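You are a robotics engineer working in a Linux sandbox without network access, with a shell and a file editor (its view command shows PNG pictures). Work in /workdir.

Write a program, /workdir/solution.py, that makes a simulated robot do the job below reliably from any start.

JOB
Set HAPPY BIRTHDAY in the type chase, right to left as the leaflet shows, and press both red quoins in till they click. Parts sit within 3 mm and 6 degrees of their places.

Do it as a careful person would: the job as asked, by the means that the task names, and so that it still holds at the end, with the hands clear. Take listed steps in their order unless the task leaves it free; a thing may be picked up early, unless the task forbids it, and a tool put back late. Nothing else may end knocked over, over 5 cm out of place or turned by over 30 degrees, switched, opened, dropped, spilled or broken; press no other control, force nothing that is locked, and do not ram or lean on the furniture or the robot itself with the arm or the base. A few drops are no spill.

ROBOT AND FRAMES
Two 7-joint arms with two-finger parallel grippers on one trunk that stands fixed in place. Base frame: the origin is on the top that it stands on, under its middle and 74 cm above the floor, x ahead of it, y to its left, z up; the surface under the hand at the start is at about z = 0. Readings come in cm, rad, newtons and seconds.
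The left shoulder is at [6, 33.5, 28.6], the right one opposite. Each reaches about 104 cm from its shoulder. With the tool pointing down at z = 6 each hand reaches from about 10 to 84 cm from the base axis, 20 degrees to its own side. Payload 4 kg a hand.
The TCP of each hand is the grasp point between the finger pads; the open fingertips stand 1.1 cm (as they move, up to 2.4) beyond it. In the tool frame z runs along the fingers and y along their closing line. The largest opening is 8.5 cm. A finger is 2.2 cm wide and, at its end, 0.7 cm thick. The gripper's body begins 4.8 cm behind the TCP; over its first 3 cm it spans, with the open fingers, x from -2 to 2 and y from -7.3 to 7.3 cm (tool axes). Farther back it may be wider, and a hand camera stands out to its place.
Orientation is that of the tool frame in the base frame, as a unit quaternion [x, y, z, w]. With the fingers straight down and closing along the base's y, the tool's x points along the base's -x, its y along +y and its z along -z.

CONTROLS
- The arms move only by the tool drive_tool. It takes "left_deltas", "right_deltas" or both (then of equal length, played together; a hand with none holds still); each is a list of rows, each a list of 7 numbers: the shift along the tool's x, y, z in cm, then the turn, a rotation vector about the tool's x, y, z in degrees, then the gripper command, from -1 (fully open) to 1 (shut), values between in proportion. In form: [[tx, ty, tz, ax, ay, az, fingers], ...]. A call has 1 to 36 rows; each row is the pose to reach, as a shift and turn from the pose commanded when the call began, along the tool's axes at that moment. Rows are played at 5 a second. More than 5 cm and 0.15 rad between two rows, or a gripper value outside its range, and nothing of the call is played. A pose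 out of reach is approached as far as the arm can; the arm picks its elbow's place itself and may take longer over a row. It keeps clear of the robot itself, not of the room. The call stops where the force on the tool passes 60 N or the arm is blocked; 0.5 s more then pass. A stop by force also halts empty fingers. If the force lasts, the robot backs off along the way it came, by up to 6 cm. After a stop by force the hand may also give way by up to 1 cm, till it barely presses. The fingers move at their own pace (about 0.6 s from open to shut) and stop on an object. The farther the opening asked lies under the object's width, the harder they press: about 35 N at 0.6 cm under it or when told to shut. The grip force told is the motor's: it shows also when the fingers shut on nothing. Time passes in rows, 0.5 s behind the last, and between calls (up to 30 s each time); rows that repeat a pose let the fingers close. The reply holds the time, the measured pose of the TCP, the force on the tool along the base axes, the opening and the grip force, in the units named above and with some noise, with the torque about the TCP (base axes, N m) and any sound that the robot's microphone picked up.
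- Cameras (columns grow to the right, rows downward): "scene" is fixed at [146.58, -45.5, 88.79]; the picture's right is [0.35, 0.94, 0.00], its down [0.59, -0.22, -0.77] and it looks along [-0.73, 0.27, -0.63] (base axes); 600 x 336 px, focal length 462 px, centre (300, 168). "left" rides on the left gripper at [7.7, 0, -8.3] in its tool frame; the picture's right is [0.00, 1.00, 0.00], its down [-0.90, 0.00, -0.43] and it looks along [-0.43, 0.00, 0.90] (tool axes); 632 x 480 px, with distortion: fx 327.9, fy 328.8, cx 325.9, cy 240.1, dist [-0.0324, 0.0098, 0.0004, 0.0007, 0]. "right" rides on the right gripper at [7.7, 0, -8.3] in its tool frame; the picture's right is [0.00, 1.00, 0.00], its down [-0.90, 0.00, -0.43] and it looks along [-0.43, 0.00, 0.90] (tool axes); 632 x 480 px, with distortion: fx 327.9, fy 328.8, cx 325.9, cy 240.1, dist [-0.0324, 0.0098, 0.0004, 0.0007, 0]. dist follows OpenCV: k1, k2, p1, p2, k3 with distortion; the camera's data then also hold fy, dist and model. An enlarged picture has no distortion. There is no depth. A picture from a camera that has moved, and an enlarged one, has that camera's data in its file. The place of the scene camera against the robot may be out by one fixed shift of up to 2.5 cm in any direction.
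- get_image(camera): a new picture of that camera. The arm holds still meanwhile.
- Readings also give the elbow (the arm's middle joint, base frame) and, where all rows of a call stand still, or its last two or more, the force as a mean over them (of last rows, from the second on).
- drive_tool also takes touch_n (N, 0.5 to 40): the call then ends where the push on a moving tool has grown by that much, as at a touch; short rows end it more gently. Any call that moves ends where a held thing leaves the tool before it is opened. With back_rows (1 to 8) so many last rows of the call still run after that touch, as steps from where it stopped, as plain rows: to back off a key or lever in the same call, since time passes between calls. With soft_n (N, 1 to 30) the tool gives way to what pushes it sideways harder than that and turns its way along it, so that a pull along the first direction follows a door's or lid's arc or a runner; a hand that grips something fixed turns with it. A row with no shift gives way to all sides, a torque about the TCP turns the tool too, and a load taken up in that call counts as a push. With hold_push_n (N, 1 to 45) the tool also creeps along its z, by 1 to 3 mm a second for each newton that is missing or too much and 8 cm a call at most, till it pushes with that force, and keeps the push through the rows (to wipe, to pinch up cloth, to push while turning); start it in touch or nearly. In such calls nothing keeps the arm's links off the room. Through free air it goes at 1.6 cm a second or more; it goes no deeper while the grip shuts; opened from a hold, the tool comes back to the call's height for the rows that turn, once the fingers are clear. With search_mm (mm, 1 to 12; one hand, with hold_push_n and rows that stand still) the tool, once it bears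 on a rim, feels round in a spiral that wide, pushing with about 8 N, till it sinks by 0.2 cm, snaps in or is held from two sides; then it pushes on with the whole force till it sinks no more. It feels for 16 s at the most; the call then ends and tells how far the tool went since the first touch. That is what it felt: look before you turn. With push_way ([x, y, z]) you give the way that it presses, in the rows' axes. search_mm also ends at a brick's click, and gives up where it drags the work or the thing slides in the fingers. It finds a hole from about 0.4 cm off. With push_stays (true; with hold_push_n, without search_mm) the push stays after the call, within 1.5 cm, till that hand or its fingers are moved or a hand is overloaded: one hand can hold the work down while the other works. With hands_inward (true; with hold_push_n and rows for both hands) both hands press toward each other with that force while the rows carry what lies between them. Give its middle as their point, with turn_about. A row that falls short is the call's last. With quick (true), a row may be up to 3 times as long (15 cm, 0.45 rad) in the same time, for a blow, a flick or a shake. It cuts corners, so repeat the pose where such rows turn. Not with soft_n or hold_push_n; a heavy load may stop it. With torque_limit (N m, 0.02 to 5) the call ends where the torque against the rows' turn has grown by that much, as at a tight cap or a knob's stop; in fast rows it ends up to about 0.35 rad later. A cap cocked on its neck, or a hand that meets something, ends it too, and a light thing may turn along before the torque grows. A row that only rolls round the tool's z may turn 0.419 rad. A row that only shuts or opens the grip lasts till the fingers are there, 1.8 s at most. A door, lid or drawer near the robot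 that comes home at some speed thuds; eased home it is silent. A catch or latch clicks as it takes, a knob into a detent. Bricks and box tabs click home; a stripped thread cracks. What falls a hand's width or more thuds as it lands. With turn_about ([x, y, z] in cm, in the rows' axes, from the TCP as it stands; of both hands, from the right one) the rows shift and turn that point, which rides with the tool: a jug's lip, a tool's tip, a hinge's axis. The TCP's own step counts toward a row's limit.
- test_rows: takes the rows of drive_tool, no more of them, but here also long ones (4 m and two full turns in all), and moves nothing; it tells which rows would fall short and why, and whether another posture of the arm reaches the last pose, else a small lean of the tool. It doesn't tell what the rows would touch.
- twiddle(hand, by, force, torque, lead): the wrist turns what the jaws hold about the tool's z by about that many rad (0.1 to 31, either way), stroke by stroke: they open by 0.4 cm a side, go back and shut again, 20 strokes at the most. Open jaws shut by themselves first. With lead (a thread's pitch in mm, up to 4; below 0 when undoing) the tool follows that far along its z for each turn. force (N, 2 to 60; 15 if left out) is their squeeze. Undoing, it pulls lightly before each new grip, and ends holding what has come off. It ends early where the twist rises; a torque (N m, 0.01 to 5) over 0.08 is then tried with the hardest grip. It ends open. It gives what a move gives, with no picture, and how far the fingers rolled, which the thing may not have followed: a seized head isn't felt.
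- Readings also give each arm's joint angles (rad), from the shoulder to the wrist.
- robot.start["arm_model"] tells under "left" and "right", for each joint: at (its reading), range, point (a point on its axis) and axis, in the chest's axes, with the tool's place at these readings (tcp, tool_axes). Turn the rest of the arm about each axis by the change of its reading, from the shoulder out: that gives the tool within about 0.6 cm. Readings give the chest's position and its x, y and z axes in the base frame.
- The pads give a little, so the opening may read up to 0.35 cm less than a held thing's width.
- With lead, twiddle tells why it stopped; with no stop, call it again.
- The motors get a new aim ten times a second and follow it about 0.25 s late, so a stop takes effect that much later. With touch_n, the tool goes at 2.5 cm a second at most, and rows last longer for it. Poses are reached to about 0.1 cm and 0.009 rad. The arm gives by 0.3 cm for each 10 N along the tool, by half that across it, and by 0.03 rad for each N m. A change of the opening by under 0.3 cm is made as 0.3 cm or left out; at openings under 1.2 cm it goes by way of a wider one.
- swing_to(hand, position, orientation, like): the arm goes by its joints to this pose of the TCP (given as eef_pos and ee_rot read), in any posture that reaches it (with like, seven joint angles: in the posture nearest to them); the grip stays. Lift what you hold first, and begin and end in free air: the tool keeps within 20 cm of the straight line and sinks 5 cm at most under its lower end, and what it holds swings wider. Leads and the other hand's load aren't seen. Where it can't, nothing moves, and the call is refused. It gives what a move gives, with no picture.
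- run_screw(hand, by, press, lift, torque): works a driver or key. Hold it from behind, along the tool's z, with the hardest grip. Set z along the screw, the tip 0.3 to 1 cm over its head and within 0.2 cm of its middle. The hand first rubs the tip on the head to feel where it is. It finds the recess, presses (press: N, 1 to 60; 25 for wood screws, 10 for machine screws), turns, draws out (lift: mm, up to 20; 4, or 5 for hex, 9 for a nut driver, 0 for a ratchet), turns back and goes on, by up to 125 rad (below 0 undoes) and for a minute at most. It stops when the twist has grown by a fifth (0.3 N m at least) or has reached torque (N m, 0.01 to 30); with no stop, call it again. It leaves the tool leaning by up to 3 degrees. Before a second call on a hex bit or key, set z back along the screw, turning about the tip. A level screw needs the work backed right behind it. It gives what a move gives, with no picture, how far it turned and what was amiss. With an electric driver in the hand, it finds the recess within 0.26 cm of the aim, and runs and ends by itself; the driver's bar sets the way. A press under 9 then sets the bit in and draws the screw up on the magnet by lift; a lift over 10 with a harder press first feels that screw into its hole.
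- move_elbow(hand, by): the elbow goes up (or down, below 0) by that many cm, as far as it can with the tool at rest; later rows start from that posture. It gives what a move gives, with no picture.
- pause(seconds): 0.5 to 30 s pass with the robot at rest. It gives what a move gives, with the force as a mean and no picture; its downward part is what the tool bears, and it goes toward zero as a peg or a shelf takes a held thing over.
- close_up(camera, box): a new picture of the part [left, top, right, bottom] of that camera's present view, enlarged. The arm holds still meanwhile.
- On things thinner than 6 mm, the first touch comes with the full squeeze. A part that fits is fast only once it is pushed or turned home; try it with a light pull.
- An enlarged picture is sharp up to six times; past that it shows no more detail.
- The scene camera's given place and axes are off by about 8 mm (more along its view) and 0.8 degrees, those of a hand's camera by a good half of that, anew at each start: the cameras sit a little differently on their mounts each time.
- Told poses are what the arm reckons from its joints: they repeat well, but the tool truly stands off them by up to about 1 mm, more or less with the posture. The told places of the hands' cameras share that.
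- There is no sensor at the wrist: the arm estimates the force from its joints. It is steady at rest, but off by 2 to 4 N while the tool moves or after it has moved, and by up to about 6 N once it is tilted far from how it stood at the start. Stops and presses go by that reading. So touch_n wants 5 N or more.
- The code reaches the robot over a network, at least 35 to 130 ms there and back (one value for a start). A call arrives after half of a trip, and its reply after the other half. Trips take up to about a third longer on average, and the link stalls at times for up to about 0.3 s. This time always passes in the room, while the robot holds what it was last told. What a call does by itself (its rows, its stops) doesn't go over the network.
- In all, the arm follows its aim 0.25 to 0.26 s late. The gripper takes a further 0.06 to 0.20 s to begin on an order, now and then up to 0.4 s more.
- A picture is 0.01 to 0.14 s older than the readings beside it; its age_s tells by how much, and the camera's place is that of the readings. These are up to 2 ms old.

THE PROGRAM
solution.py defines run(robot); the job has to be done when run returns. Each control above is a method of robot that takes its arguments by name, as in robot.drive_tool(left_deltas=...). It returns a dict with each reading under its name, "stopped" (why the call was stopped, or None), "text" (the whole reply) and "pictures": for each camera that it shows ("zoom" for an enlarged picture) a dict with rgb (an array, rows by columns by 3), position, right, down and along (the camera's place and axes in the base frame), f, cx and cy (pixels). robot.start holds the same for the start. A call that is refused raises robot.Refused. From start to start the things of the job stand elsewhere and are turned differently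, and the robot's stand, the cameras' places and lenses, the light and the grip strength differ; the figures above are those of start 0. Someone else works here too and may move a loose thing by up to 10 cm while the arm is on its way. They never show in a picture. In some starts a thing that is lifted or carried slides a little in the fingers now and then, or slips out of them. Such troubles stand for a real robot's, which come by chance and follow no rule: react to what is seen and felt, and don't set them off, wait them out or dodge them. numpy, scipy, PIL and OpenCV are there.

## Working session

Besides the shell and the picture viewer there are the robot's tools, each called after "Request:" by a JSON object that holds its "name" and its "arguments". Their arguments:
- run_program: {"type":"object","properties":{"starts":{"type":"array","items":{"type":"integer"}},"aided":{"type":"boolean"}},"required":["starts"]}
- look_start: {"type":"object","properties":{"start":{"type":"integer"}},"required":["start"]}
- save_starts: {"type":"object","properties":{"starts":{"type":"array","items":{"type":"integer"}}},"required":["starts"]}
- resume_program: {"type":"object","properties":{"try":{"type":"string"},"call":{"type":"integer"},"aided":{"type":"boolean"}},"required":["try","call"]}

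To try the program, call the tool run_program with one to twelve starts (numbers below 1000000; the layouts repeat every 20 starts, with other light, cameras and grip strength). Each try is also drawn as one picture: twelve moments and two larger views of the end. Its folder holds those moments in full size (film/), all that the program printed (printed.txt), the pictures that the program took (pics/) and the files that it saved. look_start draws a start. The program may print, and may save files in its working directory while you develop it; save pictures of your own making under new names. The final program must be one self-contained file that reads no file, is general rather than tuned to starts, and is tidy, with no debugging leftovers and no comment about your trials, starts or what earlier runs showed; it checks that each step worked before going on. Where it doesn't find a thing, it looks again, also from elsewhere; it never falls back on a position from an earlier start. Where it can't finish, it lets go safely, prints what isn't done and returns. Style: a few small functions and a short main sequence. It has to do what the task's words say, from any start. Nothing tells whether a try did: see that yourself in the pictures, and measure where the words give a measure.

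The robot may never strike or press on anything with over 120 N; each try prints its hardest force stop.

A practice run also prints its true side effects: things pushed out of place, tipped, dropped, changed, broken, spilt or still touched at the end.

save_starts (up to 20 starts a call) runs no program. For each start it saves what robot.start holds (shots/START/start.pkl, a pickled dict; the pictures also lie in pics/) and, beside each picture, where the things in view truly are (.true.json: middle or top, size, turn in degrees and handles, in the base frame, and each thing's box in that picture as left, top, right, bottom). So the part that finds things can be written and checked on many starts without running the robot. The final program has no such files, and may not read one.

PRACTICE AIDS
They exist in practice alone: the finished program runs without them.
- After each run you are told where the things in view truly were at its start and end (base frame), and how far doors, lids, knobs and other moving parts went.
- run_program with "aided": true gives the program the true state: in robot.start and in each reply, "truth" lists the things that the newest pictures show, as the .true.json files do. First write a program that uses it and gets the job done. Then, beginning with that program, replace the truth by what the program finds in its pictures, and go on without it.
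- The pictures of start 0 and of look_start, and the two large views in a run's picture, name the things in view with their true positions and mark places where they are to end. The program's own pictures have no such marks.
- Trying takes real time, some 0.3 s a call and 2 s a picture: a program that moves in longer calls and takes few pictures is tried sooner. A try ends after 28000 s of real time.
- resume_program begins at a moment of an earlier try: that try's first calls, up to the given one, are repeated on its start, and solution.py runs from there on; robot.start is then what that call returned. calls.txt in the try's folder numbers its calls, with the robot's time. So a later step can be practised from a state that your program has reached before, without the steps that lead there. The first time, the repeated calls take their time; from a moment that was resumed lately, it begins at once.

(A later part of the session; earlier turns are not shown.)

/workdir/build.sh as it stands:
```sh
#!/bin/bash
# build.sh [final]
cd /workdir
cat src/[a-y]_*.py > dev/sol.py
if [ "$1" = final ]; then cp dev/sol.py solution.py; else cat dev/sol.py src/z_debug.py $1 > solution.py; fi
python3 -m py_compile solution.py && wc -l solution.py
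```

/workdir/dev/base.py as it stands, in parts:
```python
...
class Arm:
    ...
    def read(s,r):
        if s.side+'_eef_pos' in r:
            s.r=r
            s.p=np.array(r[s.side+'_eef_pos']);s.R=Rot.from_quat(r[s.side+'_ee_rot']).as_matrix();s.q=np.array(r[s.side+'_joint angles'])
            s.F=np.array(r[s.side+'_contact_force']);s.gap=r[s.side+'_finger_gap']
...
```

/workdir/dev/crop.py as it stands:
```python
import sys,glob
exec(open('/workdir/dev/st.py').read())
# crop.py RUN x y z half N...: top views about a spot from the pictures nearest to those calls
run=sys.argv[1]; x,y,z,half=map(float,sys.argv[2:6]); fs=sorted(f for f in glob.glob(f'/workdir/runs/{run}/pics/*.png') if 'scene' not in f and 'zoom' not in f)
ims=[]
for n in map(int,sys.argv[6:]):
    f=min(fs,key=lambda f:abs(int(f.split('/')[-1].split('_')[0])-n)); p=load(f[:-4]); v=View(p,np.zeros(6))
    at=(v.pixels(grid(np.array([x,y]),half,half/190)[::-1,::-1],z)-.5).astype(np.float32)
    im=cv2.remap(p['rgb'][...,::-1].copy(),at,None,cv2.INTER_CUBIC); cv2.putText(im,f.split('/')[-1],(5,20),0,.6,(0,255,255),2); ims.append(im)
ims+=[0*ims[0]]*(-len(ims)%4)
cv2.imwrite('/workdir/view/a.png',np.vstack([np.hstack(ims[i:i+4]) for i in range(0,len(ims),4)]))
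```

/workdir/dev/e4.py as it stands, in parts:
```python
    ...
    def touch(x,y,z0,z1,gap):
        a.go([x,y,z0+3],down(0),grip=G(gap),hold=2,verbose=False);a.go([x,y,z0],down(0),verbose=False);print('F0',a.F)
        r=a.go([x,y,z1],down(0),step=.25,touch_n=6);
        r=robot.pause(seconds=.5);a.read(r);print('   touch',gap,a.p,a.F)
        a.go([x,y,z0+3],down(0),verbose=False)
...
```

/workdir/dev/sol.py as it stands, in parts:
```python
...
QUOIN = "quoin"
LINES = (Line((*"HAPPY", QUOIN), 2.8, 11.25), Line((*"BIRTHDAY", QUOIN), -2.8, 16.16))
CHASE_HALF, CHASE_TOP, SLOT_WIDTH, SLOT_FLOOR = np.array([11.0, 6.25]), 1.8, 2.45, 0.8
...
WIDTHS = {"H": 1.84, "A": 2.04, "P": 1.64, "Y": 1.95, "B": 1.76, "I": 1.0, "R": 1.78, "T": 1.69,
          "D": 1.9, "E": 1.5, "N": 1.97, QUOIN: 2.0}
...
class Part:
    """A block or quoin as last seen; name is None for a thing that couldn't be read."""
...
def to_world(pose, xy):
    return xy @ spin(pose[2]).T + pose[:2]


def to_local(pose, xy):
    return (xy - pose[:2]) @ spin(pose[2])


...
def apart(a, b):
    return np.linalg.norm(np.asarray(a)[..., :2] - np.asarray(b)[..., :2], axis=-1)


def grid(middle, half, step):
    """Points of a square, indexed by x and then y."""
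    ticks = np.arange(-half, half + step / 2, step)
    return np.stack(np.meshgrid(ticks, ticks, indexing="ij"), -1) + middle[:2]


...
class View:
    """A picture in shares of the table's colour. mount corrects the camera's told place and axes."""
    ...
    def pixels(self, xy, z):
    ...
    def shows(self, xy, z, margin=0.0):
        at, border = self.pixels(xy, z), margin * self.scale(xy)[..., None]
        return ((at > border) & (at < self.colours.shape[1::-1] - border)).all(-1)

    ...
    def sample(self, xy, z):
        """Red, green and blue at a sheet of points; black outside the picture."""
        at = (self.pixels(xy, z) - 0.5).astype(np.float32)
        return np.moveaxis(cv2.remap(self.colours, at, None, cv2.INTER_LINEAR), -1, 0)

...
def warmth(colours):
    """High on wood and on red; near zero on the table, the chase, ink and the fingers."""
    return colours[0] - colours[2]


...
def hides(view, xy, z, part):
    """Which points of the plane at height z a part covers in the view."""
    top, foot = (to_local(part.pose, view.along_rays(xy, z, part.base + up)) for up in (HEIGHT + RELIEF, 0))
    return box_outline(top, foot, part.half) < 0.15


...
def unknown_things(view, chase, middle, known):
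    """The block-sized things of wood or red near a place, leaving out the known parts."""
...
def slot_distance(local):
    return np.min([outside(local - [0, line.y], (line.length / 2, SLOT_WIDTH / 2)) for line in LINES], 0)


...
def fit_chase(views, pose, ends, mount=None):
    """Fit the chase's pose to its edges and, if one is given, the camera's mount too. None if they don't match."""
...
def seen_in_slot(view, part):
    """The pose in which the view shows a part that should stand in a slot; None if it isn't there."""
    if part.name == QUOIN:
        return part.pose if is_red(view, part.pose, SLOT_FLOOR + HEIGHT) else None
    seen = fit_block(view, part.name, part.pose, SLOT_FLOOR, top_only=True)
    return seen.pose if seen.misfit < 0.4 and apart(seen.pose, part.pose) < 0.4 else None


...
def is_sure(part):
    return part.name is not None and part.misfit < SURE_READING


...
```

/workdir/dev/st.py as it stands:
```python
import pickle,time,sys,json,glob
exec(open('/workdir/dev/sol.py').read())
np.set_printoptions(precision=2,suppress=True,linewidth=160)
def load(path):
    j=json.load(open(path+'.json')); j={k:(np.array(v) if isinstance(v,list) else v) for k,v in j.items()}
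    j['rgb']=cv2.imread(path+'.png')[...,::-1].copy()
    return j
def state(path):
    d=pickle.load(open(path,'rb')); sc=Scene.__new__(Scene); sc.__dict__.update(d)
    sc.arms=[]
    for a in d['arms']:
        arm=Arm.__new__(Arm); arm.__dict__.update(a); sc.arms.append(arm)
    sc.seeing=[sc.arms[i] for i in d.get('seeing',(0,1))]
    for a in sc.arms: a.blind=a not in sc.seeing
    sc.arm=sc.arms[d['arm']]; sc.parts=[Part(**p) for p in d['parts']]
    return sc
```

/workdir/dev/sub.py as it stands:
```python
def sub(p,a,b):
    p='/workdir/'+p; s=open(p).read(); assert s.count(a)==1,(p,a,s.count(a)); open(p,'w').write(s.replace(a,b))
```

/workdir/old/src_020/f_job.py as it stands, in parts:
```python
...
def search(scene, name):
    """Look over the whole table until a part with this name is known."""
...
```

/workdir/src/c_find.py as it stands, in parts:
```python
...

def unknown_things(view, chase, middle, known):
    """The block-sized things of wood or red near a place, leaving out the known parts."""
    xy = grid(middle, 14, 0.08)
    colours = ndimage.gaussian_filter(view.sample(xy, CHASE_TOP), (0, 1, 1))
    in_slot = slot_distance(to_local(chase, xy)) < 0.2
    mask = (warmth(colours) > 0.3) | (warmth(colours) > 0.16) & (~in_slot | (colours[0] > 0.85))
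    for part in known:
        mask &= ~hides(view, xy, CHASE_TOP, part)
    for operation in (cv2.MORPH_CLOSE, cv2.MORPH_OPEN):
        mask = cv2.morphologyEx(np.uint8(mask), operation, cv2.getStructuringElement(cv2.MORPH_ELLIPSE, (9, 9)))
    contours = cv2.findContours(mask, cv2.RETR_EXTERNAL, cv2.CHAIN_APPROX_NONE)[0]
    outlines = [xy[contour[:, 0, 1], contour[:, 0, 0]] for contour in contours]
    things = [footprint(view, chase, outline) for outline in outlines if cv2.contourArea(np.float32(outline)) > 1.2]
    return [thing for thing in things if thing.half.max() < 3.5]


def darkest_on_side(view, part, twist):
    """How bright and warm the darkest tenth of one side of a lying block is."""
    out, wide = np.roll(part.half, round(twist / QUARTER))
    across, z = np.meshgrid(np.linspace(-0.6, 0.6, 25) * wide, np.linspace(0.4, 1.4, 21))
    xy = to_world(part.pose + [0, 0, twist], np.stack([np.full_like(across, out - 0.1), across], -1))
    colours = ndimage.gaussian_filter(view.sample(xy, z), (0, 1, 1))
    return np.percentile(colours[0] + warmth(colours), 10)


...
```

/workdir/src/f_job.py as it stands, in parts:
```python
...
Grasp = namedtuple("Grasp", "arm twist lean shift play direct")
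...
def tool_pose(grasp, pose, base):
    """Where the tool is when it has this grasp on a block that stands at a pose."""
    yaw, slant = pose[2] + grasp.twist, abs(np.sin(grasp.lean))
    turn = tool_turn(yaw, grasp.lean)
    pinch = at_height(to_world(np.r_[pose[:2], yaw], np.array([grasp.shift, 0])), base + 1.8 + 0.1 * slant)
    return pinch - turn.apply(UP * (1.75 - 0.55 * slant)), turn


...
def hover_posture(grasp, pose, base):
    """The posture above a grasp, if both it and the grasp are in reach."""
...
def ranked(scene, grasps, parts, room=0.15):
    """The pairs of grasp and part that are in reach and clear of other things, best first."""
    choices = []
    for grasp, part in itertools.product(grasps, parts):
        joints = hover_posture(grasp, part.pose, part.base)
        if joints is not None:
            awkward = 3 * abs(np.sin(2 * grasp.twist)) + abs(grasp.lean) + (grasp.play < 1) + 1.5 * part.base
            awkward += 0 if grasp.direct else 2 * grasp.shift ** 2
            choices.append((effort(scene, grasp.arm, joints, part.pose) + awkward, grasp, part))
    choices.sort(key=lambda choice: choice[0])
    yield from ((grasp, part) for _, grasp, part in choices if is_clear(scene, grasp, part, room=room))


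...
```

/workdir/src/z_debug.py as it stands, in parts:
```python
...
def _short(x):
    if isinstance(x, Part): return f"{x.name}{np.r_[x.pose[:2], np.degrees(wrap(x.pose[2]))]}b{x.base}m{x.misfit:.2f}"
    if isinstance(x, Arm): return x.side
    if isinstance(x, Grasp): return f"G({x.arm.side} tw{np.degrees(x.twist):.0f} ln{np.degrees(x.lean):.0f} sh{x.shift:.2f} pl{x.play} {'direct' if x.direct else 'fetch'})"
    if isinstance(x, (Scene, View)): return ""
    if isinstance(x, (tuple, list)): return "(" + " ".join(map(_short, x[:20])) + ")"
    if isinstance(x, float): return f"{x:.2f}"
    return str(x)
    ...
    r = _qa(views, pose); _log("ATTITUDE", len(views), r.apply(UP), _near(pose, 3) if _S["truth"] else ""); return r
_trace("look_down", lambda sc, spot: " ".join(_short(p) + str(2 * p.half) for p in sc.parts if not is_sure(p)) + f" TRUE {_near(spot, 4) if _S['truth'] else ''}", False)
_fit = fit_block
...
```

```bash
cd /workdir && sed -n '334,342p' runs/046_start13/calls.txt | cut -c1-260; python3 - <<'E'
import re,glob,numpy as np
Q=[]
for f in glob.glob('/workdir/runs/046_*/log.txt'):
    for l in open(f):
        if ' swing ' in l and ' q [' in l: Q.append(np.array(re.search(r' q \[([^\]]*)\]',l).group(1).split(),float))
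Q=np.array(Q); print(len(Q), np.histogram(np.abs(Q[:,4]),[0,.5,1,1.5,2,2.5,3.1])[0], np.percentile(np.abs(Q[:,2]),[90,99,99.9]))
E
python3 - <<'E'
exec(open('/workdir/dev/st.py').read())
sc=state('/workdir/runs/046_start1/state405.pkl'); print(sc.lines,[ (p.name,p.pose.round(1)) for p in sc.parts if p.base])
ims=[]
for f in sorted(glob.glob('/workdir/runs/046_start1/pics/*right.png')):
    p=load(f[:-4]); v=View(p,sc.arms[0].mount)
    n=int(f.split('/')[-1][:3])
    if n>280 and apart(v.eye,sc.chase)<14 and v.eye[2]>22:
        xy=grid(np.array([57.8,-3.2]),1.0,0.08); c=ndimage.gaussian_filter(v.sample(xy,CHASE_TOP),(0,1,1))
        print(n,[(t.pose[:2].round(1),t.half.round(1)) for t in unknown_things(v,sc.chase,sc.chase,[]) if t.base], np.percentile(warmth(c),[50,75,90]), np.percentile(c[0],[50,75,90]))
        if n>560: break
E
```

```text
334 540.3 s swing_to
335 545.2 s swing_to
336 547.6 s swing_to
337 549.1 s pause
338 549.2 s get_image
339 552.6 s swing_to
340 553.9 s drive_tool
341 554.0 s get_image
342 554.1 s close_up
1519 [1331  151   34    2    1    0] [0.06    0.18    0.55784]
[[], []] []
295 [(array([59.2, -3.2]), array([0.6, 1.8])), (array([54.1, -3.2]), array([1. , 1.8]))] [0.16 0.2  0.26] [0.48 0.67 0.79]
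315 [] [0.15 0.19 0.3 ] [0.43 0.58 0.83]
319 [] [0. 0. 0.] [0. 0. 0.]
335 [(array([58.9, -3.2]), array([0.9, 1.8]))] [0.18 0.29 0.4 ] [0.51 0.72 1.  ]
425 [] [0.14 0.18 0.29] [0.39 0.53 0.78]
428 [] [0.12 0.18 0.24] [0.37 0.5  0.67]
459 [] [0.13 0.18 0.3 ] [0.39 0.53 0.78]
461 [] [0.13 0.19 0.24] [0.4  0.54 0.69]
491 [] [0.14 0.2  0.35] [0.42 0.57 0.85]
493 [] [0.13 0.19 0.31] [0.41 0.55 0.82]
523 [] [0.14 0.23 0.37] [0.45 0.67 0.87]
525 [] [0.13 0.21 0.35] [0.43 0.61 0.9 ]
553 [] [0.16 0.29 0.39] [0.49 0.74 0.91]
556 [] [0.17 0.28 0.4 ] [0.51 0.75 0.95]
583 [] [0.17 0.28 0.37] [0.51 0.73 0.89]
```

```bash
cd /workdir && ./build.sh >/dev/null && cat > dev/slotset.py <<'E'
exec(open('/workdir/dev/st.py').read())
import re
nom=[]
for i,l in enumerate(LINES):
    e=l.length/2
    for n in l.names: nom.append((i,n,e-WIDTHS[n]/2)); e-=WIDTHS[n]
data=[]
for d in sorted(glob.glob('/workdir/runs/046_*')+glob.glob('/workdir/runs/027_*')+glob.glob('/workdir/runs/04[123]_*')+glob.glob('/workdir/runs/039_*')):
    L=open(d+'/log.txt').read(); sides=re.findall(r'> calibrate +(\w+)',L); cal=re.findall(r'< calibrate None \[([^\]]*)\] \[([^\]]*)\] \[([^\]]*)\]',L)
    if not cal: continue
    A=lambda s:np.array(s.split(),float)
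    mounts={s:np.r_[A(c[1]),np.radians(A(c[2]))] for s,c in zip(sides,cal)}; ch=A(cal[-1][0]); k=0
    fs=[f for f in sorted(glob.glob(d+'/pics/*t.json')) if 'true' not in f]
    good=[]
    for f in fs:
        j=json.load(open(f)); side=f.split('_')[-1][:-5]; p,a=np.array(j['position']),np.array(j['along'])
        if side in mounts and 22<p[2]<30 and apart(p-a*p[2]/a[2],ch)<14: good.append((f,side))
    for f,side in good[::max(1,len(good)//8)]:
        v=View(load(f[:-5]),mounts[side]); c=fit_chase([v],ch,[0,0])
        if c is None: continue
        pres=[]
        for i,n,x in nom:
            part=Part(n,np.r_[to_world(c,np.array([x,LINES[i].y])),c[2]],0.8)
            if seen_in_slot(v,part) is not None: pres.append(part)
        data.append((f[:-5],mounts[side],c,[p.__dict__ for p in pres]))
pickle.dump(data,open('/tmp/slotset.pkl','wb')); print(len(data),sum(len(d[3]) for d in data))
E
time python3 dev/slotset.py; cat > /tmp/slotstat.py <<'E'
exec(open('/workdir/dev/st.py').read())
data=pickle.load(open('/tmp/slotset.pkl','rb')); R=[];W=[]
for f,m,c,pres in data:
    v=View(load(f),m); pres=[Part(**p) for p in pres]; xy=grid(c,11,0.08); col=ndimage.gaussian_filter(v.sample(xy,CHASE_TOP),(0,1,1))
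    free=(slot_distance(to_local(c,xy))<-0.4)&(warmth(col)>0.05)
    for p in pres: free&=~hides(v,xy,CHASE_TOP,p)
    if free.sum()<300: continue
    fl=np.median(col[:,free],1); w=warmth(col)[free]
    R.append((fl[0],fl[0]-fl[2],np.percentile(col[0][free],80)))
    for p in pres:
        if p.name!=QUOIN:
            t=ndimage.gaussian_filter(v.sample(grid(p.pose,.6,.08),2.9),(0,1,1)); W.append((np.percentile(t[0],85),np.percentile(warmth(t),85),np.percentile(t[0],85)/fl[0],np.percentile(warmth(t),85)/(fl[0]-fl[2])))
print('floor red,warm,red80\n',np.percentile(R,[1,10,50,90,99],axis=0)); print('wood red,warm,ratios\n',np.percentile(W,[1,10,50,90,99],axis=0))
E
python3 /tmp/slotstat.py
```

```text
211 1100
floor red,warm,red80
 [[0.4  0.14 0.45]
 [0.5  0.18 0.56]
 [0.6  0.21 0.66]
 [0.68 0.24 0.73]
 [0.72 0.26 0.82]]
wood red,warm,ratios
 [[0.62 0.18 1.11 0.88]
 [0.77 0.25 1.34 1.19]
 [0.94 0.36 1.63 1.74]
 [1.11 0.43 2.1  2.32]
 [1.28 0.46 3.03 3.61]]
real	0m59.780s
user	0m57.020s
sys	0m0.273s
```

```bash
cd /workdir && cat > /tmp/slottest.py <<'E'
exec(open('/workdir/dev/st.py').read())
data=pickle.load(open('/tmp/slotset.pkl','rb'))
src=open('/workdir/src/c_find.py').read(); a=src.index('def unknown_things'); b=src.index('def darkest_on_side'); base=src[a:b]
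line='    for part in known:\n'
V={'old':base}
for thr,k,dil in ((0.08,9,5),(0.11,9,5),(0.08,7,7),(0.06,7,5)):
    V[f'{thr} {k} {dil}']=base.replace(line,f'    mask |= in_slot & (ndimage.maximum_filter(ndimage.black_tophat(warmth(colours), {k}), {dil}) > {thr})\n'+line)
F={}
for k,s in V.items(): exec(s); F[k]=unknown_things
res={k:[0,0,0,[]] for k in V}; rng=np.random.default_rng(0); show=[]
for n,(f,m,c,pres) in enumerate(data):
    v=View(load(f),m); pres=[Part(**p) for p in pres]
    let=[p for p in pres if p.name!=QUOIN and v.shows(p.pose[:2],2.9,3)]; p=let[-1] if let else None
    fp={}
    for k,fn in F.items():
        fp[k]=[t for t in fn(v,c,c,pres) if slot_distance(to_local(c,t.pose[:2]))<0]
        if k!='old':
            new=[t for t in fp[k] if not any(apart(t.pose,o.pose)<1.5 for o in fp['old'])]
            res[k][3]+=[(n,*t.pose[:2].round(1)) for t in new]
        res[k][2]+=len(fp[k])
        if p: res[k][0]+=1; res[k][1]+=any(apart(t.pose,p.pose)<1 for t in fn(v,c,c,[q for q in pres if q is not p]))
for k,r in res.items(): print(k,r[:3],len(r[3]))
pickle.dump(res,open('/tmp/slotres.pkl','wb'))
E
time python3 /tmp/slottest.py
```

```text
old [161, 73, 62] 0
0.08 9 5 [161, 126, 73] 15
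0.11 9 5 [161, 130, 73] 15
0.08 7 7 [161, 128, 74] 16
0.06 7 5 [161, 128, 73] 15
real	2m35.023s
user	2m33.960s
sys	0m3.328s
```

```bash
cd /workdir && cat > /tmp/slotshow.py <<'E'
exec(open('/workdir/dev/st.py').read())
data=pickle.load(open('/tmp/slotset.pkl','rb')); res=pickle.load(open('/tmp/slotres.pkl','rb'))
src=open('/workdir/src/c_find.py').read(); a=src.index('def unknown_things'); b=src.index('def darkest_on_side'); line='    for part in known:\n'
exec(src[a:b].replace(line,f'    mask |= in_slot & (ndimage.maximum_filter(ndimage.black_tophat(warmth(colours), 9), 5) > 0.11)\n'+line))
ims=[]
def crop(n,xy,txt):
    p=load(data[n][0]); v=View(p,data[n][1]); at=(v.pixels(grid(np.array(xy),3.5,3.5/80)[::-1,::-1],2.5)-.5).astype(np.float32)
    im=cv2.remap(p['rgb'][...,::-1].copy(),at,None,cv2.INTER_CUBIC); cv2.putText(im,txt,(3,14),0,.5,(0,255,255),1); ims.append(im)
for n,x,y in res['0.11 9 5'][3]: crop(n,[x,y],f'FP{n}')
for n,(f,m,c,pres) in enumerate(data):
    v=View(load(f),m); pres=[Part(**p) for p in pres]
    let=[p for p in pres if p.name!=QUOIN and v.shows(p.pose[:2],2.9,3)]
    if let:
        p=let[-1]; T=unknown_things(v,c,c,[q for q in pres if q is not p])
        if not any(apart(t.pose,p.pose)<1 for t in T): crop(n,p.pose[:2],f'miss{n} {p.name} {min([apart(t.pose,p.pose) for t in T]+[9]):.1f}')
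ims+=[0*ims[0]]*(-len(ims)%10)
cv2.imwrite('/workdir/view/a.png',np.vstack([np.hstack(ims[i:i+10]) for i in range(0,len(ims),10)]))
E
python3 /tmp/slotshow.py
```

```text
(no output)
```

View /workdir/view/a.png

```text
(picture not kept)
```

```bash
cd /workdir && python3 - <<'E'
exec(open('dev/sub.py').read())
sub('src/c_find.py','''    mask = (warmth(colours) > 0.3) | (warmth(colours) > 0.16) & (~in_slot | (colours[0] > 0.85))
''','''    warm = warmth(colours)
    inked = ndimage.maximum_filter(ndimage.black_tophat(warm, 9), 5) > 0.11
    mask = (warm > 0.3) | (warm > 0.16) & (~in_slot | (colours[0] > 0.85)) | in_slot & inked
''')
sub('src/c_find.py','''    return [thing for thing in things if thing.half.max() < 3.5]
''','''    return [piece for thing in things if thing.half.max() < 3.5 for piece in pieces_of(thing)]
''')
sub('src/c_find.py','''def unknown_things(view''','''def pieces_of(thing):
    """A thing as it is or, if it is too long for one block, as two that touch."""
    if thing.half.max() < 1.9:
        return [thing]
    step = np.eye(2)[thing.half.argmax()] * thing.half / 2
    return [replace(thing, pose=np.r_[to_world(thing.pose, way), thing.pose[2]], half=thing.half - step)
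            for way in (step, -step)]


def unknown_things(view''')
sub('src/f_job.py','(grasp.play < 1) + 1.5 * part.base','(grasp.play < 1) + 4 * part.base')
E
./build.sh && python3 dev/lint.py; python3 - <<'E'
exec(open('/workdir/dev/st.py').read())
sc=state('/workdir/runs/046_start13/state342.pkl'); arm=sc.arms[0]
g=Grasp(arm,np.pi,np.radians(60),-0.71,1.2,False)
for tw in (0,-.4,.4,-.9,.9,-1.6,1.6,-2.4,2.4):
    pose=np.r_[14.5,-0.5,np.radians(21.8)+tw]; print(tw,tool_pose(g,pose,0)[0],hover_posture(g,pose,0))
E
cat dev/mkresume.py
```

```text
1458 solution.py
0 [14.14 -0.65  2.52] None
-0.4 [14.11 -0.49  2.52] None
0.4 [14.22 -0.78  2.52] None
-0.9 [14.16 -0.3   2.52] None
0.9 [14.39 -0.88  2.52] None
-1.6 [14.36 -0.13  2.52] [ 1.59  1.12  0.    1.33  0.29  1.71 -2.93]
1.6 [14.66 -0.86  2.52] None
-2.4 [14.67 -0.15  2.52] None
2.4 [14.87 -0.64  2.52] None
import sys,base64,zlib
run,n,parts=sys.argv[1],sys.argv[2],int(sys.argv[3])
b=base64.b64encode(zlib.compress(open(f'/workdir/runs/{run}/state{n}.pkl','rb').read())).decode()
open('/tmp/resume.py','w').write(f'''
import base64 as _b, zlib as _z
_STATE = _pickle.loads(_z.decompress(_b.b64decode("{b}")))
def _run(robot):
    d = _STATE; sc = Scene.__new__(Scene); sc.__dict__.update(d); sc.arms = []
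    for a in d["arms"]:
        arm = Arm.__new__(Arm); arm.__dict__.update(a); arm.robot = robot; sc.arms.append(arm)
    sc.arm = sc.arms[d["arm"]]; sc.parts = [Part(**p) for p in d["parts"]]; _S["scene"] = sc
    sc.tried, sc.visited = [], []
    try:
        rise(sc.arm); look_down(sc, sc.arm.position); look_down(sc, sc.chase)
        for _ in range({parts}): set_next_part(sc)
    except Trouble as t: print("Not done", t)
    leave(sc)
''')
```

```bash
cd /workdir && python3 - <<'E'
exec(open('dev/sub.py').read())
sub('dev/mkresume.py','''    sc.arm = sc.arms[d["arm"]];''','''    sc.seeing = [sc.arms[i] for i in d["seeing"]]
    sc.arm = sc.arms[d["arm"]];''')
sub('src/z_debug.py','''" ".join(_short(p) + str(2 * p.half) for p in sc.parts if not is_sure(p))''','''" ".join(_short(p) + str(2 * p.half) for p in sc.parts if not is_sure(p) and (p.base or apart(p.pose, spot) < 6))''')
E
./build.sh dev/drop.py; cp -r src old/src_047
```

```text
1483 solution.py
```

Request:
{"name": "run_program", "arguments": {"starts": [1,5,13,11,3,7], "aided": true}}

```text
start 1: the program ran to its end; ended at 1840 s after 1109 calls; force stops 0; side effects: none; picture: runs/047_start1/film.png
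truly, at the start (base frame, cm): wooden letter h block middle [52.3, 6.9, 1.2], turned 109.0 degrees; wooden letter a block middle [83.9, -0.9, 1.2], turned -59.0 degrees; wooden letter p block middle [28.3, 16.6, 1.2], turned 29.0 degrees; wooden letter p block middle [26.8, 8.3, 1.2], turned 175.0 degrees; wooden letter y block middle [65.5, 4.1, 1.2], turned -1.0 degrees; wooden letter b block middle [79.6, -18.2, 1.2], turned 57.0 degrees; wooden letter i block middle [28.3, -17.5, 1.2], turned -103.0 degrees; wooden letter r block middle [82.7, 5.9, 1.2], turned -55.0 degrees; wooden letter t block middle [38.5, 2.4, 1.2], turned -120.0 degrees; wooden letter h block middle [67.2, -15.0, 1.2], turned 74.0 degrees; wooden letter d block middle [30.4, -3.2, 1.2], turned -103.0 degrees; wooden letter a block middle [59.0, 9.0, 1.2], turned -90.0 degrees; wooden letter y block middle [34.9, -8.7, 1.2], turned -123.0 degrees; red quoin middle [55.4, -29.3, 1.0], turned 138.0 degrees; red quoin middle [73.4, -16.2, 1.0], turned 130.0 degrees; type leaflet middle [54.2, 25.6, 13.3], turned 12.0 degrees
truly, at the end (base frame, cm): wooden letter h block middle [55.9, -8.8, 2.0], turned 0.0 degrees; wooden letter a block middle [52.1, -8.8, 2.0], turned 0.0 degrees; wooden letter p block middle [55.9, -3.2, 2.0], turned 0.0 degrees; wooden letter p block middle [54.3, -3.2, 2.0], turned 0.0 degrees; wooden letter y block middle [50.1, -8.8, 2.0], turned 0.0 degrees; wooden letter b block middle [62.2, -8.8, 2.0], turned 0.0 degrees; wooden letter i block middle [60.9, -8.8, 2.0], turned 0.0 degrees; wooden letter r block middle [59.5, -8.8, 2.0], turned 0.0 degrees; wooden letter t block middle [57.7, -8.8, 2.0], turned 0.0 degrees; wooden letter h block middle [59.7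, -3.2, 2.0], turned 0.0 degrees; wooden letter d block middle [54.1, -8.8, 2.0], turned 0.0 degrees; wooden letter a block middle [57.8, -3.2, 2.0], turned 0.0 degrees; wooden letter y block middle [52.5, -3.2, 2.0], turned 0.0 degrees; red quoin middle [47.9, -8.8, 1.8], turned 180.0 degrees; red quoin middle [50.4, -3.2, 1.8], turned 180.0 degrees; type leaflet middle [54.2, 25.6, 13.3], turned 12.0 degrees
[1109 1840.0  1222] END [6, 9]

start 5: the program ran to its end; ended at 2089 s after 1220 calls; force stops 0; side effects: none; picture: runs/047_start5/film.png
truly, at the start (base frame, cm): wooden letter h block middle [22.9, 19.4, 1.2], turned -144.0 degrees; wooden letter a block middle [41.6, -3.8, 1.2], turned 11.0 degrees; wooden letter p block middle [34.4, 13.5, 1.2], turned 10.0 degrees; wooden letter p block middle [38.4, 27.8, 1.2], turned -164.0 degrees; wooden letter y block middle [15.7, -7.5, 1.2], turned -60.0 degrees; wooden letter b block middle [42.2, -19.0, 1.2], turned 128.0 degrees; wooden letter i block middle [33.8, 35.7, 1.2], turned 55.0 degrees; wooden letter r block middle [11.9, -18.4, 1.2], turned 12.0 degrees; wooden letter t block middle [28.4, 32.3, 1.2], turned 168.0 degrees; wooden letter h block middle [34.6, -21.8, 1.2], turned 126.0 degrees; wooden letter d block middle [25.6, 11.8, 1.2], turned 153.0 degrees; wooden letter a block middle [29.7, 25.2, 1.2], turned -110.0 degrees; wooden letter y block middle [36.1, 8.6, 1.2], turned -50.0 degrees; red quoin middle [27.8, -28.6, 1.0], turned 178.0 degrees; red quoin middle [23.3, -37.0, 1.0], turned -105.0 degrees; type leaflet middle [58.6, -6.1, 13.3], turned -86.0 degrees
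truly, at the end (base frame, cm): wooden letter h block middle [26.2, -5.9, 2.0], turned -90.0 degrees; wooden letter a block middle [26.2, -2.1, 2.0], turned -90.0 degrees; wooden letter p block middle [31.8, -4.3, 2.0], turned -90.0 degrees; wooden letter p block middle [31.8, -5.9, 2.0], turned -90.0 degrees; wooden letter y block middle [26.2, -0.1, 2.0], turned -90.0 degrees; wooden letter b block middle [26.2, -12.2, 2.0], turned -90.0 degrees; wooden letter i block middle [26.2, -10.9, 2.0], turned -90.0 degrees; wooden letter r block middle [26.2, -9.5, 2.0], turned -90.0 degrees; wooden letter t block middle [26.2, -7.7, 2.0], turned -90.0 degrees; wooden letter h block middle [31.8, -9.7, 2.0], turned -90.0 degrees; wooden letter d block middle [26.2, -4.1, 2.0], turned -90.0 degrees; wooden letter a block middle [31.8, -7.8, 2.0], turned -90.0 degrees; wooden letter y block middle [31.8, -2.4, 2.0], turned -90.0 degrees; red quoin middle [26.2, 2.1, 1.8], turned 90.0 degrees; red quoin middle [31.8, -0.4, 1.8], turned 90.0 degrees
[1220 2089.1  1404] END [6, 9]

start 13: the program ran to its end; ended at 2168 s after 1329 calls; force stops 0; side effects: none; picture: runs/047_start13/film.png
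truly, at the start (base frame, cm): wooden letter h block middle [33.1, 24.2, 1.2], turned 83.0 degrees; wooden letter a block middle [28.4, -22.5, 1.2], turned -18.0 degrees; wooden letter p block middle [8.9, 14.9, 1.2], turned -78.0 degrees; wooden letter p block middle [12.9, -4.7, 1.2], turned -34.0 degrees; wooden letter y block middle [44.2, -4.8, 1.2], turned 95.0 degrees; wooden letter b block middle [30.4, -36.0, 1.2], turned 174.0 degrees; wooden letter i block middle [39.2, 17.5, 1.2], turned 137.0 degrees; wooden letter r block middle [39.9, -25.0, 1.2], turned -11.0 degrees; wooden letter t block middle [27.2, 34.0, 1.2], turned 30.0 degrees; wooden letter h block middle [29.3, 9.9, 1.2], turned 100.0 degrees; wooden letter d block middle [18.2, -17.2, 1.2], turned -41.0 degrees; wooden letter a block middle [10.7, 2.7, 1.2], turned -168.0 degrees; wooden letter y block middle [36.7, 7.2, 1.2], turned -53.0 degrees; red quoin middle [40.3, -19.1, 1.0], turned -169.0 degrees; red quoin middle [18.8, -23.6, 1.0], turned -80.0 degrees; type leaflet middle [60.6, -1.5, 13.3], turned -98.0 degrees
truly, at the end (base frame, cm): wooden letter h block middle [26.2, -5.9, 2.0], turned -90.0 degrees; wooden letter a block middle [31.8, -7.8, 2.0], turned -90.0 degrees; wooden letter p block middle [31.8, -5.9, 2.0], turned -90.0 degrees; wooden letter p block middle [31.8, -4.3, 2.0], turned -90.0 degrees; wooden letter y block middle [31.8, -2.5, 2.0], turned -90.0 degrees; wooden letter b block middle [26.2, -12.2, 2.0], turned -90.0 degrees; wooden letter i block middle [26.2, -10.9, 2.0], turned 90.0 degrees; wooden letter r block middle [26.2, -9.5, 2.0], turned -90.0 degrees; wooden letter t block middle [26.2, -7.7, 2.0], turned -90.0 degrees; wooden letter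 h block middle [31.8, -9.7, 2.0], turned -90.0 degrees; wooden letter d block middle [26.2, -4.1, 2.0], turned -90.0 degrees; wooden letter a block middle [26.2, -2.1, 2.0], turned -91.0 degrees; wooden letter y block middle [26.2, 0.0, 2.0], turned -90.0 degrees; red quoin middle [26.2, 2.1, 1.8], turned -90.0 degrees; red quoin middle [31.8, -0.4, 1.8], turned -90.0 degrees
[ 207  319.5   213] TROUBLE the part slipped out of the fingers [40.58 -4.8   8.67]
[ 507  793.7   516] TROUBLE the fingers met something on the way down [ 22.79 -17.22   3.8 ]
[ 569  882.6   584] TROUBLE the fingers met something on the way down [ 22.76 -17.24   3.75]
[ 758 1152.9   784] TROUBLE the fingers met something on the way down [26.59  8.97  3.41]
[ 792 1192.3   818] TROUBLE the fingers met something on the way down [26.61  8.97  3.37]
[1235 1990.7  1343] TROUBLE the part slipped out of the fingers [21.55 20.77  7.14]
[1329 2167.6  1457] END [6, 9]

start 11: the program ran to its end; ended at 2075 s after 1215 calls; force stops 0; side effects: none; picture: runs/047_start11/film.png
truly, at the start (base frame, cm): wooden letter h block middle [20.9, -11.5, 1.2], turned 158.0 degrees; wooden letter a block middle [42.2, -29.6, 1.2], turned -171.0 degrees; wooden letter p block middle [22.0, 12.9, 1.2], turned -76.0 degrees; wooden letter p block middle [39.2, 21.8, 1.2], turned -158.0 degrees; wooden letter y block middle [15.8, -24.0, 1.2], turned -87.0 degrees; wooden letter b block middle [31.1, -42.8, 1.2], turned 153.0 degrees; wooden letter i block middle [35.6, 29.0, 1.2], turned -104.0 degrees; wooden letter r block middle [32.0, -21.1, 1.2], turned 74.0 degrees; wooden letter t block middle [28.2, 13.7, 1.2], turned 19.0 degrees; wooden letter h block middle [13.9, -5.2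, 1.2], turned 133.0 degrees; wooden letter d block middle [18.9, -1.4, 1.2], turned 130.0 degrees; wooden letter a block middle [12.0, 5.4, 1.2], turned -141.0 degrees; wooden letter y block middle [25.3, 34.6, 1.2], turned 91.0 degrees; red quoin middle [36.5, -24.1, 1.0], turned 128.0 degrees; red quoin middle [17.5, -30.3, 1.0], turned 9.0 degrees; type leaflet middle [56.7, 0.9, 13.3], turned -78.0 degrees
truly, at the end (base frame, cm): wooden letter h block middle [26.2, -5.9, 2.0], turned -90.0 degrees; wooden letter a block middle [31.8, -7.8, 2.0], turned -90.0 degrees; wooden letter p block middle [31.8, -5.9, 2.0], turned -90.0 degrees; wooden letter p block middle [31.8, -4.3, 2.0], turned -90.0 degrees; wooden letter y block middle [31.8, -2.5, 2.0], turned -90.0 degrees; wooden letter b block middle [26.2, -12.2, 2.0], turned -90.0 degrees; wooden letter i block middle [26.2, -10.9, 2.0], turned 90.0 degrees; wooden letter r block middle [26.2, -9.5, 2.0], turned -90.0 degrees; wooden letter t block middle [26.2, -7.7, 2.0], turned -90.0 degrees; wooden letter h block middle [31.8, -9.7, 2.0], turned -90.0 degrees; wooden letter d block middle [26.2, -4.1, 2.0], turned -90.0 degrees; wooden letter a block middle [26.2, -2.1, 2.0], turned -90.0 degrees; wooden letter y block middle [26.2, -0.1, 2.0], turned -90.0 degrees; red quoin middle [26.2, 2.1, 1.8], turned -90.0 degrees; red quoin middle [31.8, -0.4, 1.8], turned 90.0 degrees
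[ 192  332.0   216] TROUBLE the part couldn't be gripped and lifted [25.99 34.53  3.34]
[1108 1897.9  1264] TROUBLE the part slipped out of the fingers [26.23  2.08  9.2 ]
[1215 2075.3  1380] END [6, 9]

start 3: the program ran to its end; ended at 2261 s after 1371 calls; force stops 0; side effects: none; picture: runs/047_start3/film.png
truly, at the start (base frame, cm): wooden letter h block middle [58.4, -18.9, 1.2], turned 74.0 degrees; wooden letter a block middle [75.2, -0.3, 1.2], turned -93.0 degrees; wooden letter p block middle [14.7, -13.3, 1.2], turned -142.0 degrees; wooden letter p block middle [41.4, -21.4, 1.2], turned -140.0 degrees; wooden letter y block middle [85.2, 3.2, 1.2], turned 116.0 degrees; wooden letter b block middle [56.6, -24.4, 1.2], turned -168.0 degrees; wooden letter i block middle [30.0, -14.3, 1.2], turned 2.0 degrees; wooden letter r block middle [50.9, -16.1, 1.2], turned -115.0 degrees; wooden letter t block middle [65.1, 3.5, 1.2], turned 91.0 degrees; wooden letter h block middle [73.3, -23.7, 1.2], turned 47.0 degrees; wooden letter d block middle [56.7, 3.2, 1.2], turned 78.0 degrees; wooden letter a block middle [41.7, 1.9, 1.2], turned -158.0 degrees; wooden letter y block middle [40.1, -11.5, 1.2], turned 123.0 degrees; red quoin middle [71.7, 3.9, 1.0], turned -124.0 degrees; red quoin middle [76.4, 7.2, 1.0], turned 161.0 degrees; type leaflet middle [46.6, 18.0, 13.3], turned 1.0 degrees
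truly, at the end (base frame, cm): wooden letter h block middle [59.7, -3.2, 2.0], turned 0.0 degrees; wooden letter a block middle [57.8, -3.2, 2.0], turned 0.0 degrees; wooden letter p block middle [55.9, -3.2, 2.0], turned 1.0 degrees; wooden letter p block middle [54.3, -3.2, 2.0], turned 1.0 degrees; wooden letter y block middle [52.5, -3.2, 2.0], turned 1.0 degrees; wooden letter b block middle [62.2, -8.8, 2.0], turned 0.0 degrees; wooden letter i block middle [60.8, -8.8, 2.0], turned 0.0 degrees; wooden letter r block middle [59.4, -8.8, 2.0], turned 0.0 degrees; wooden letter t block middle [57.7, -8.8, 2.0], turned 0.0 degrees; wooden letter h block middle [55.9, -8.8, 2.0], turned 0.0 degrees; wooden letter d block middle [54.0, -8.8, 2.0], turned 0.0 degrees; wooden letter a block middle [52.1, -8.8, 2.0], turned 0.0 degrees; wooden letter y block middle [50.1, -8.8, 2.0], turned 0.0 degrees; red quoin middle [47.9, -8.8, 1.8], turned -180.0 degrees; red quoin middle [50.4, -3.2, 1.8], turned -180.0 degrees; type leaflet middle [46.6, 18.0, 13.3], turned 1.0 degrees
[ 692 1038.6   728] TROUBLE the fingers met something on the way down [41.27 -1.    3.49]
[ 739 1115.5   780] TROUBLE the part slipped out of the fingers [ 36.86 -11.01  16.9 ]
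[ 775 1187.2   826] TROUBLE the part slipped out of the fingers [ 34.68 -13.11   5.89]
[ 820 1256.3   875] TROUBLE the part slipped out of the fingers [ 39.56 -15.36   8.75]
[1119 1804.4  1236] TROUBLE the part slipped out of the fingers [51.36 -8.81  9.16]
[1287 2083.6  1429] TROUBLE the part slipped out of the fingers [34.8 -6.7  8.6]
[1371 2261.1  1538] END [6, 9]

start 7: the program ran to its end; ended at 1656 s after 1049 calls; force stops 0; side effects: none; picture: runs/047_start7/film.png
truly, at the start (base frame, cm): wooden letter h block middle [56.9, -26.5, 1.2], turned 96.0 degrees; wooden letter a block middle [66.2, 6.4, 1.2], turned 97.0 degrees; wooden letter p block middle [19.2, -4.5, 1.2], turned -176.0 degrees; wooden letter p block middle [59.4, 6.9, 1.2], turned 139.0 degrees; wooden letter y block middle [81.0, -6.6, 1.2], turned -28.0 degrees; wooden letter b block middle [66.7, 1.6, 1.2], turned -166.0 degrees; wooden letter i block middle [43.0, -7.1, 1.2], turned 157.0 degrees; wooden letter r block middle [77.4, 0.6, 1.2], turned -92.0 degrees; wooden letter t block middle [36.0, 2.9, 1.2], turned 83.0 degrees; wooden letter h block middle [86.6, -8.8, 1.2], turned -115.0 degrees; wooden letter d block middle [40.9, 0.6, 1.2], turned -31.0 degrees; wooden letter a block middle [52.8, 7.3, 1.2], turned -34.0 degrees; wooden letter y block middle [26.3, -7.0, 1.2], turned -161.0 degrees; red quoin middle [72.1, -4.7, 1.0], turned -26.0 degrees; red quoin middle [68.6, -27.6, 1.0], turned 130.0 degrees; type leaflet middle [58.7, 22.2, 13.3], turned -2.0 degrees
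truly, at the end (base frame, cm): wooden letter h block middle [59.7, -3.2, 2.0], turned 0.0 degrees; wooden letter a block middle [57.8, -3.2, 2.0], turned 0.0 degrees; wooden letter p block middle [55.9, -3.2, 2.0], turned 0.0 degrees; wooden letter p block middle [54.3, -3.2, 2.0], turned 0.0 degrees; wooden letter y block middle [50.0, -8.8, 2.0], turned 0.0 degrees; wooden letter b block middle [62.2, -8.8, 2.0], turned 0.0 degrees; wooden letter i block middle [60.8, -8.8, 2.0], turned -180.0 degrees; wooden letter r block middle [59.5, -8.8, 2.0], turned 0.0 degrees; wooden letter t block middle [57.7, -8.8, 2.0], turned 0.0 degrees; wooden letter h block middle [55.9, -8.8, 2.0], turned 0.0 degrees; wooden letter d block middle [54.0, -8.8, 2.0], turned 0.0 degrees; wooden letter a block middle [52.0, -8.8, 2.0], turned 0.0 degrees; wooden letter y block middle [52.5, -3.2, 2.0], turned 0.0 degrees; red quoin middle [50.4, -3.2, 1.8], turned -179.0 degrees; red quoin middle [47.9, -8.8, 1.8], turned 0.0 degrees; type leaflet middle [58.7, 22.2, 13.3], turned -2.0 degrees
[ 587  893.6   616] TROUBLE the part slipped out of the fingers [50.36  5.39  8.15]
[ 992 1565.1  1081] TROUBLE the part didn't go into the slot [47.51 -9.09  7.08]
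[1049 1655.7  1144] END [6, 9]
```

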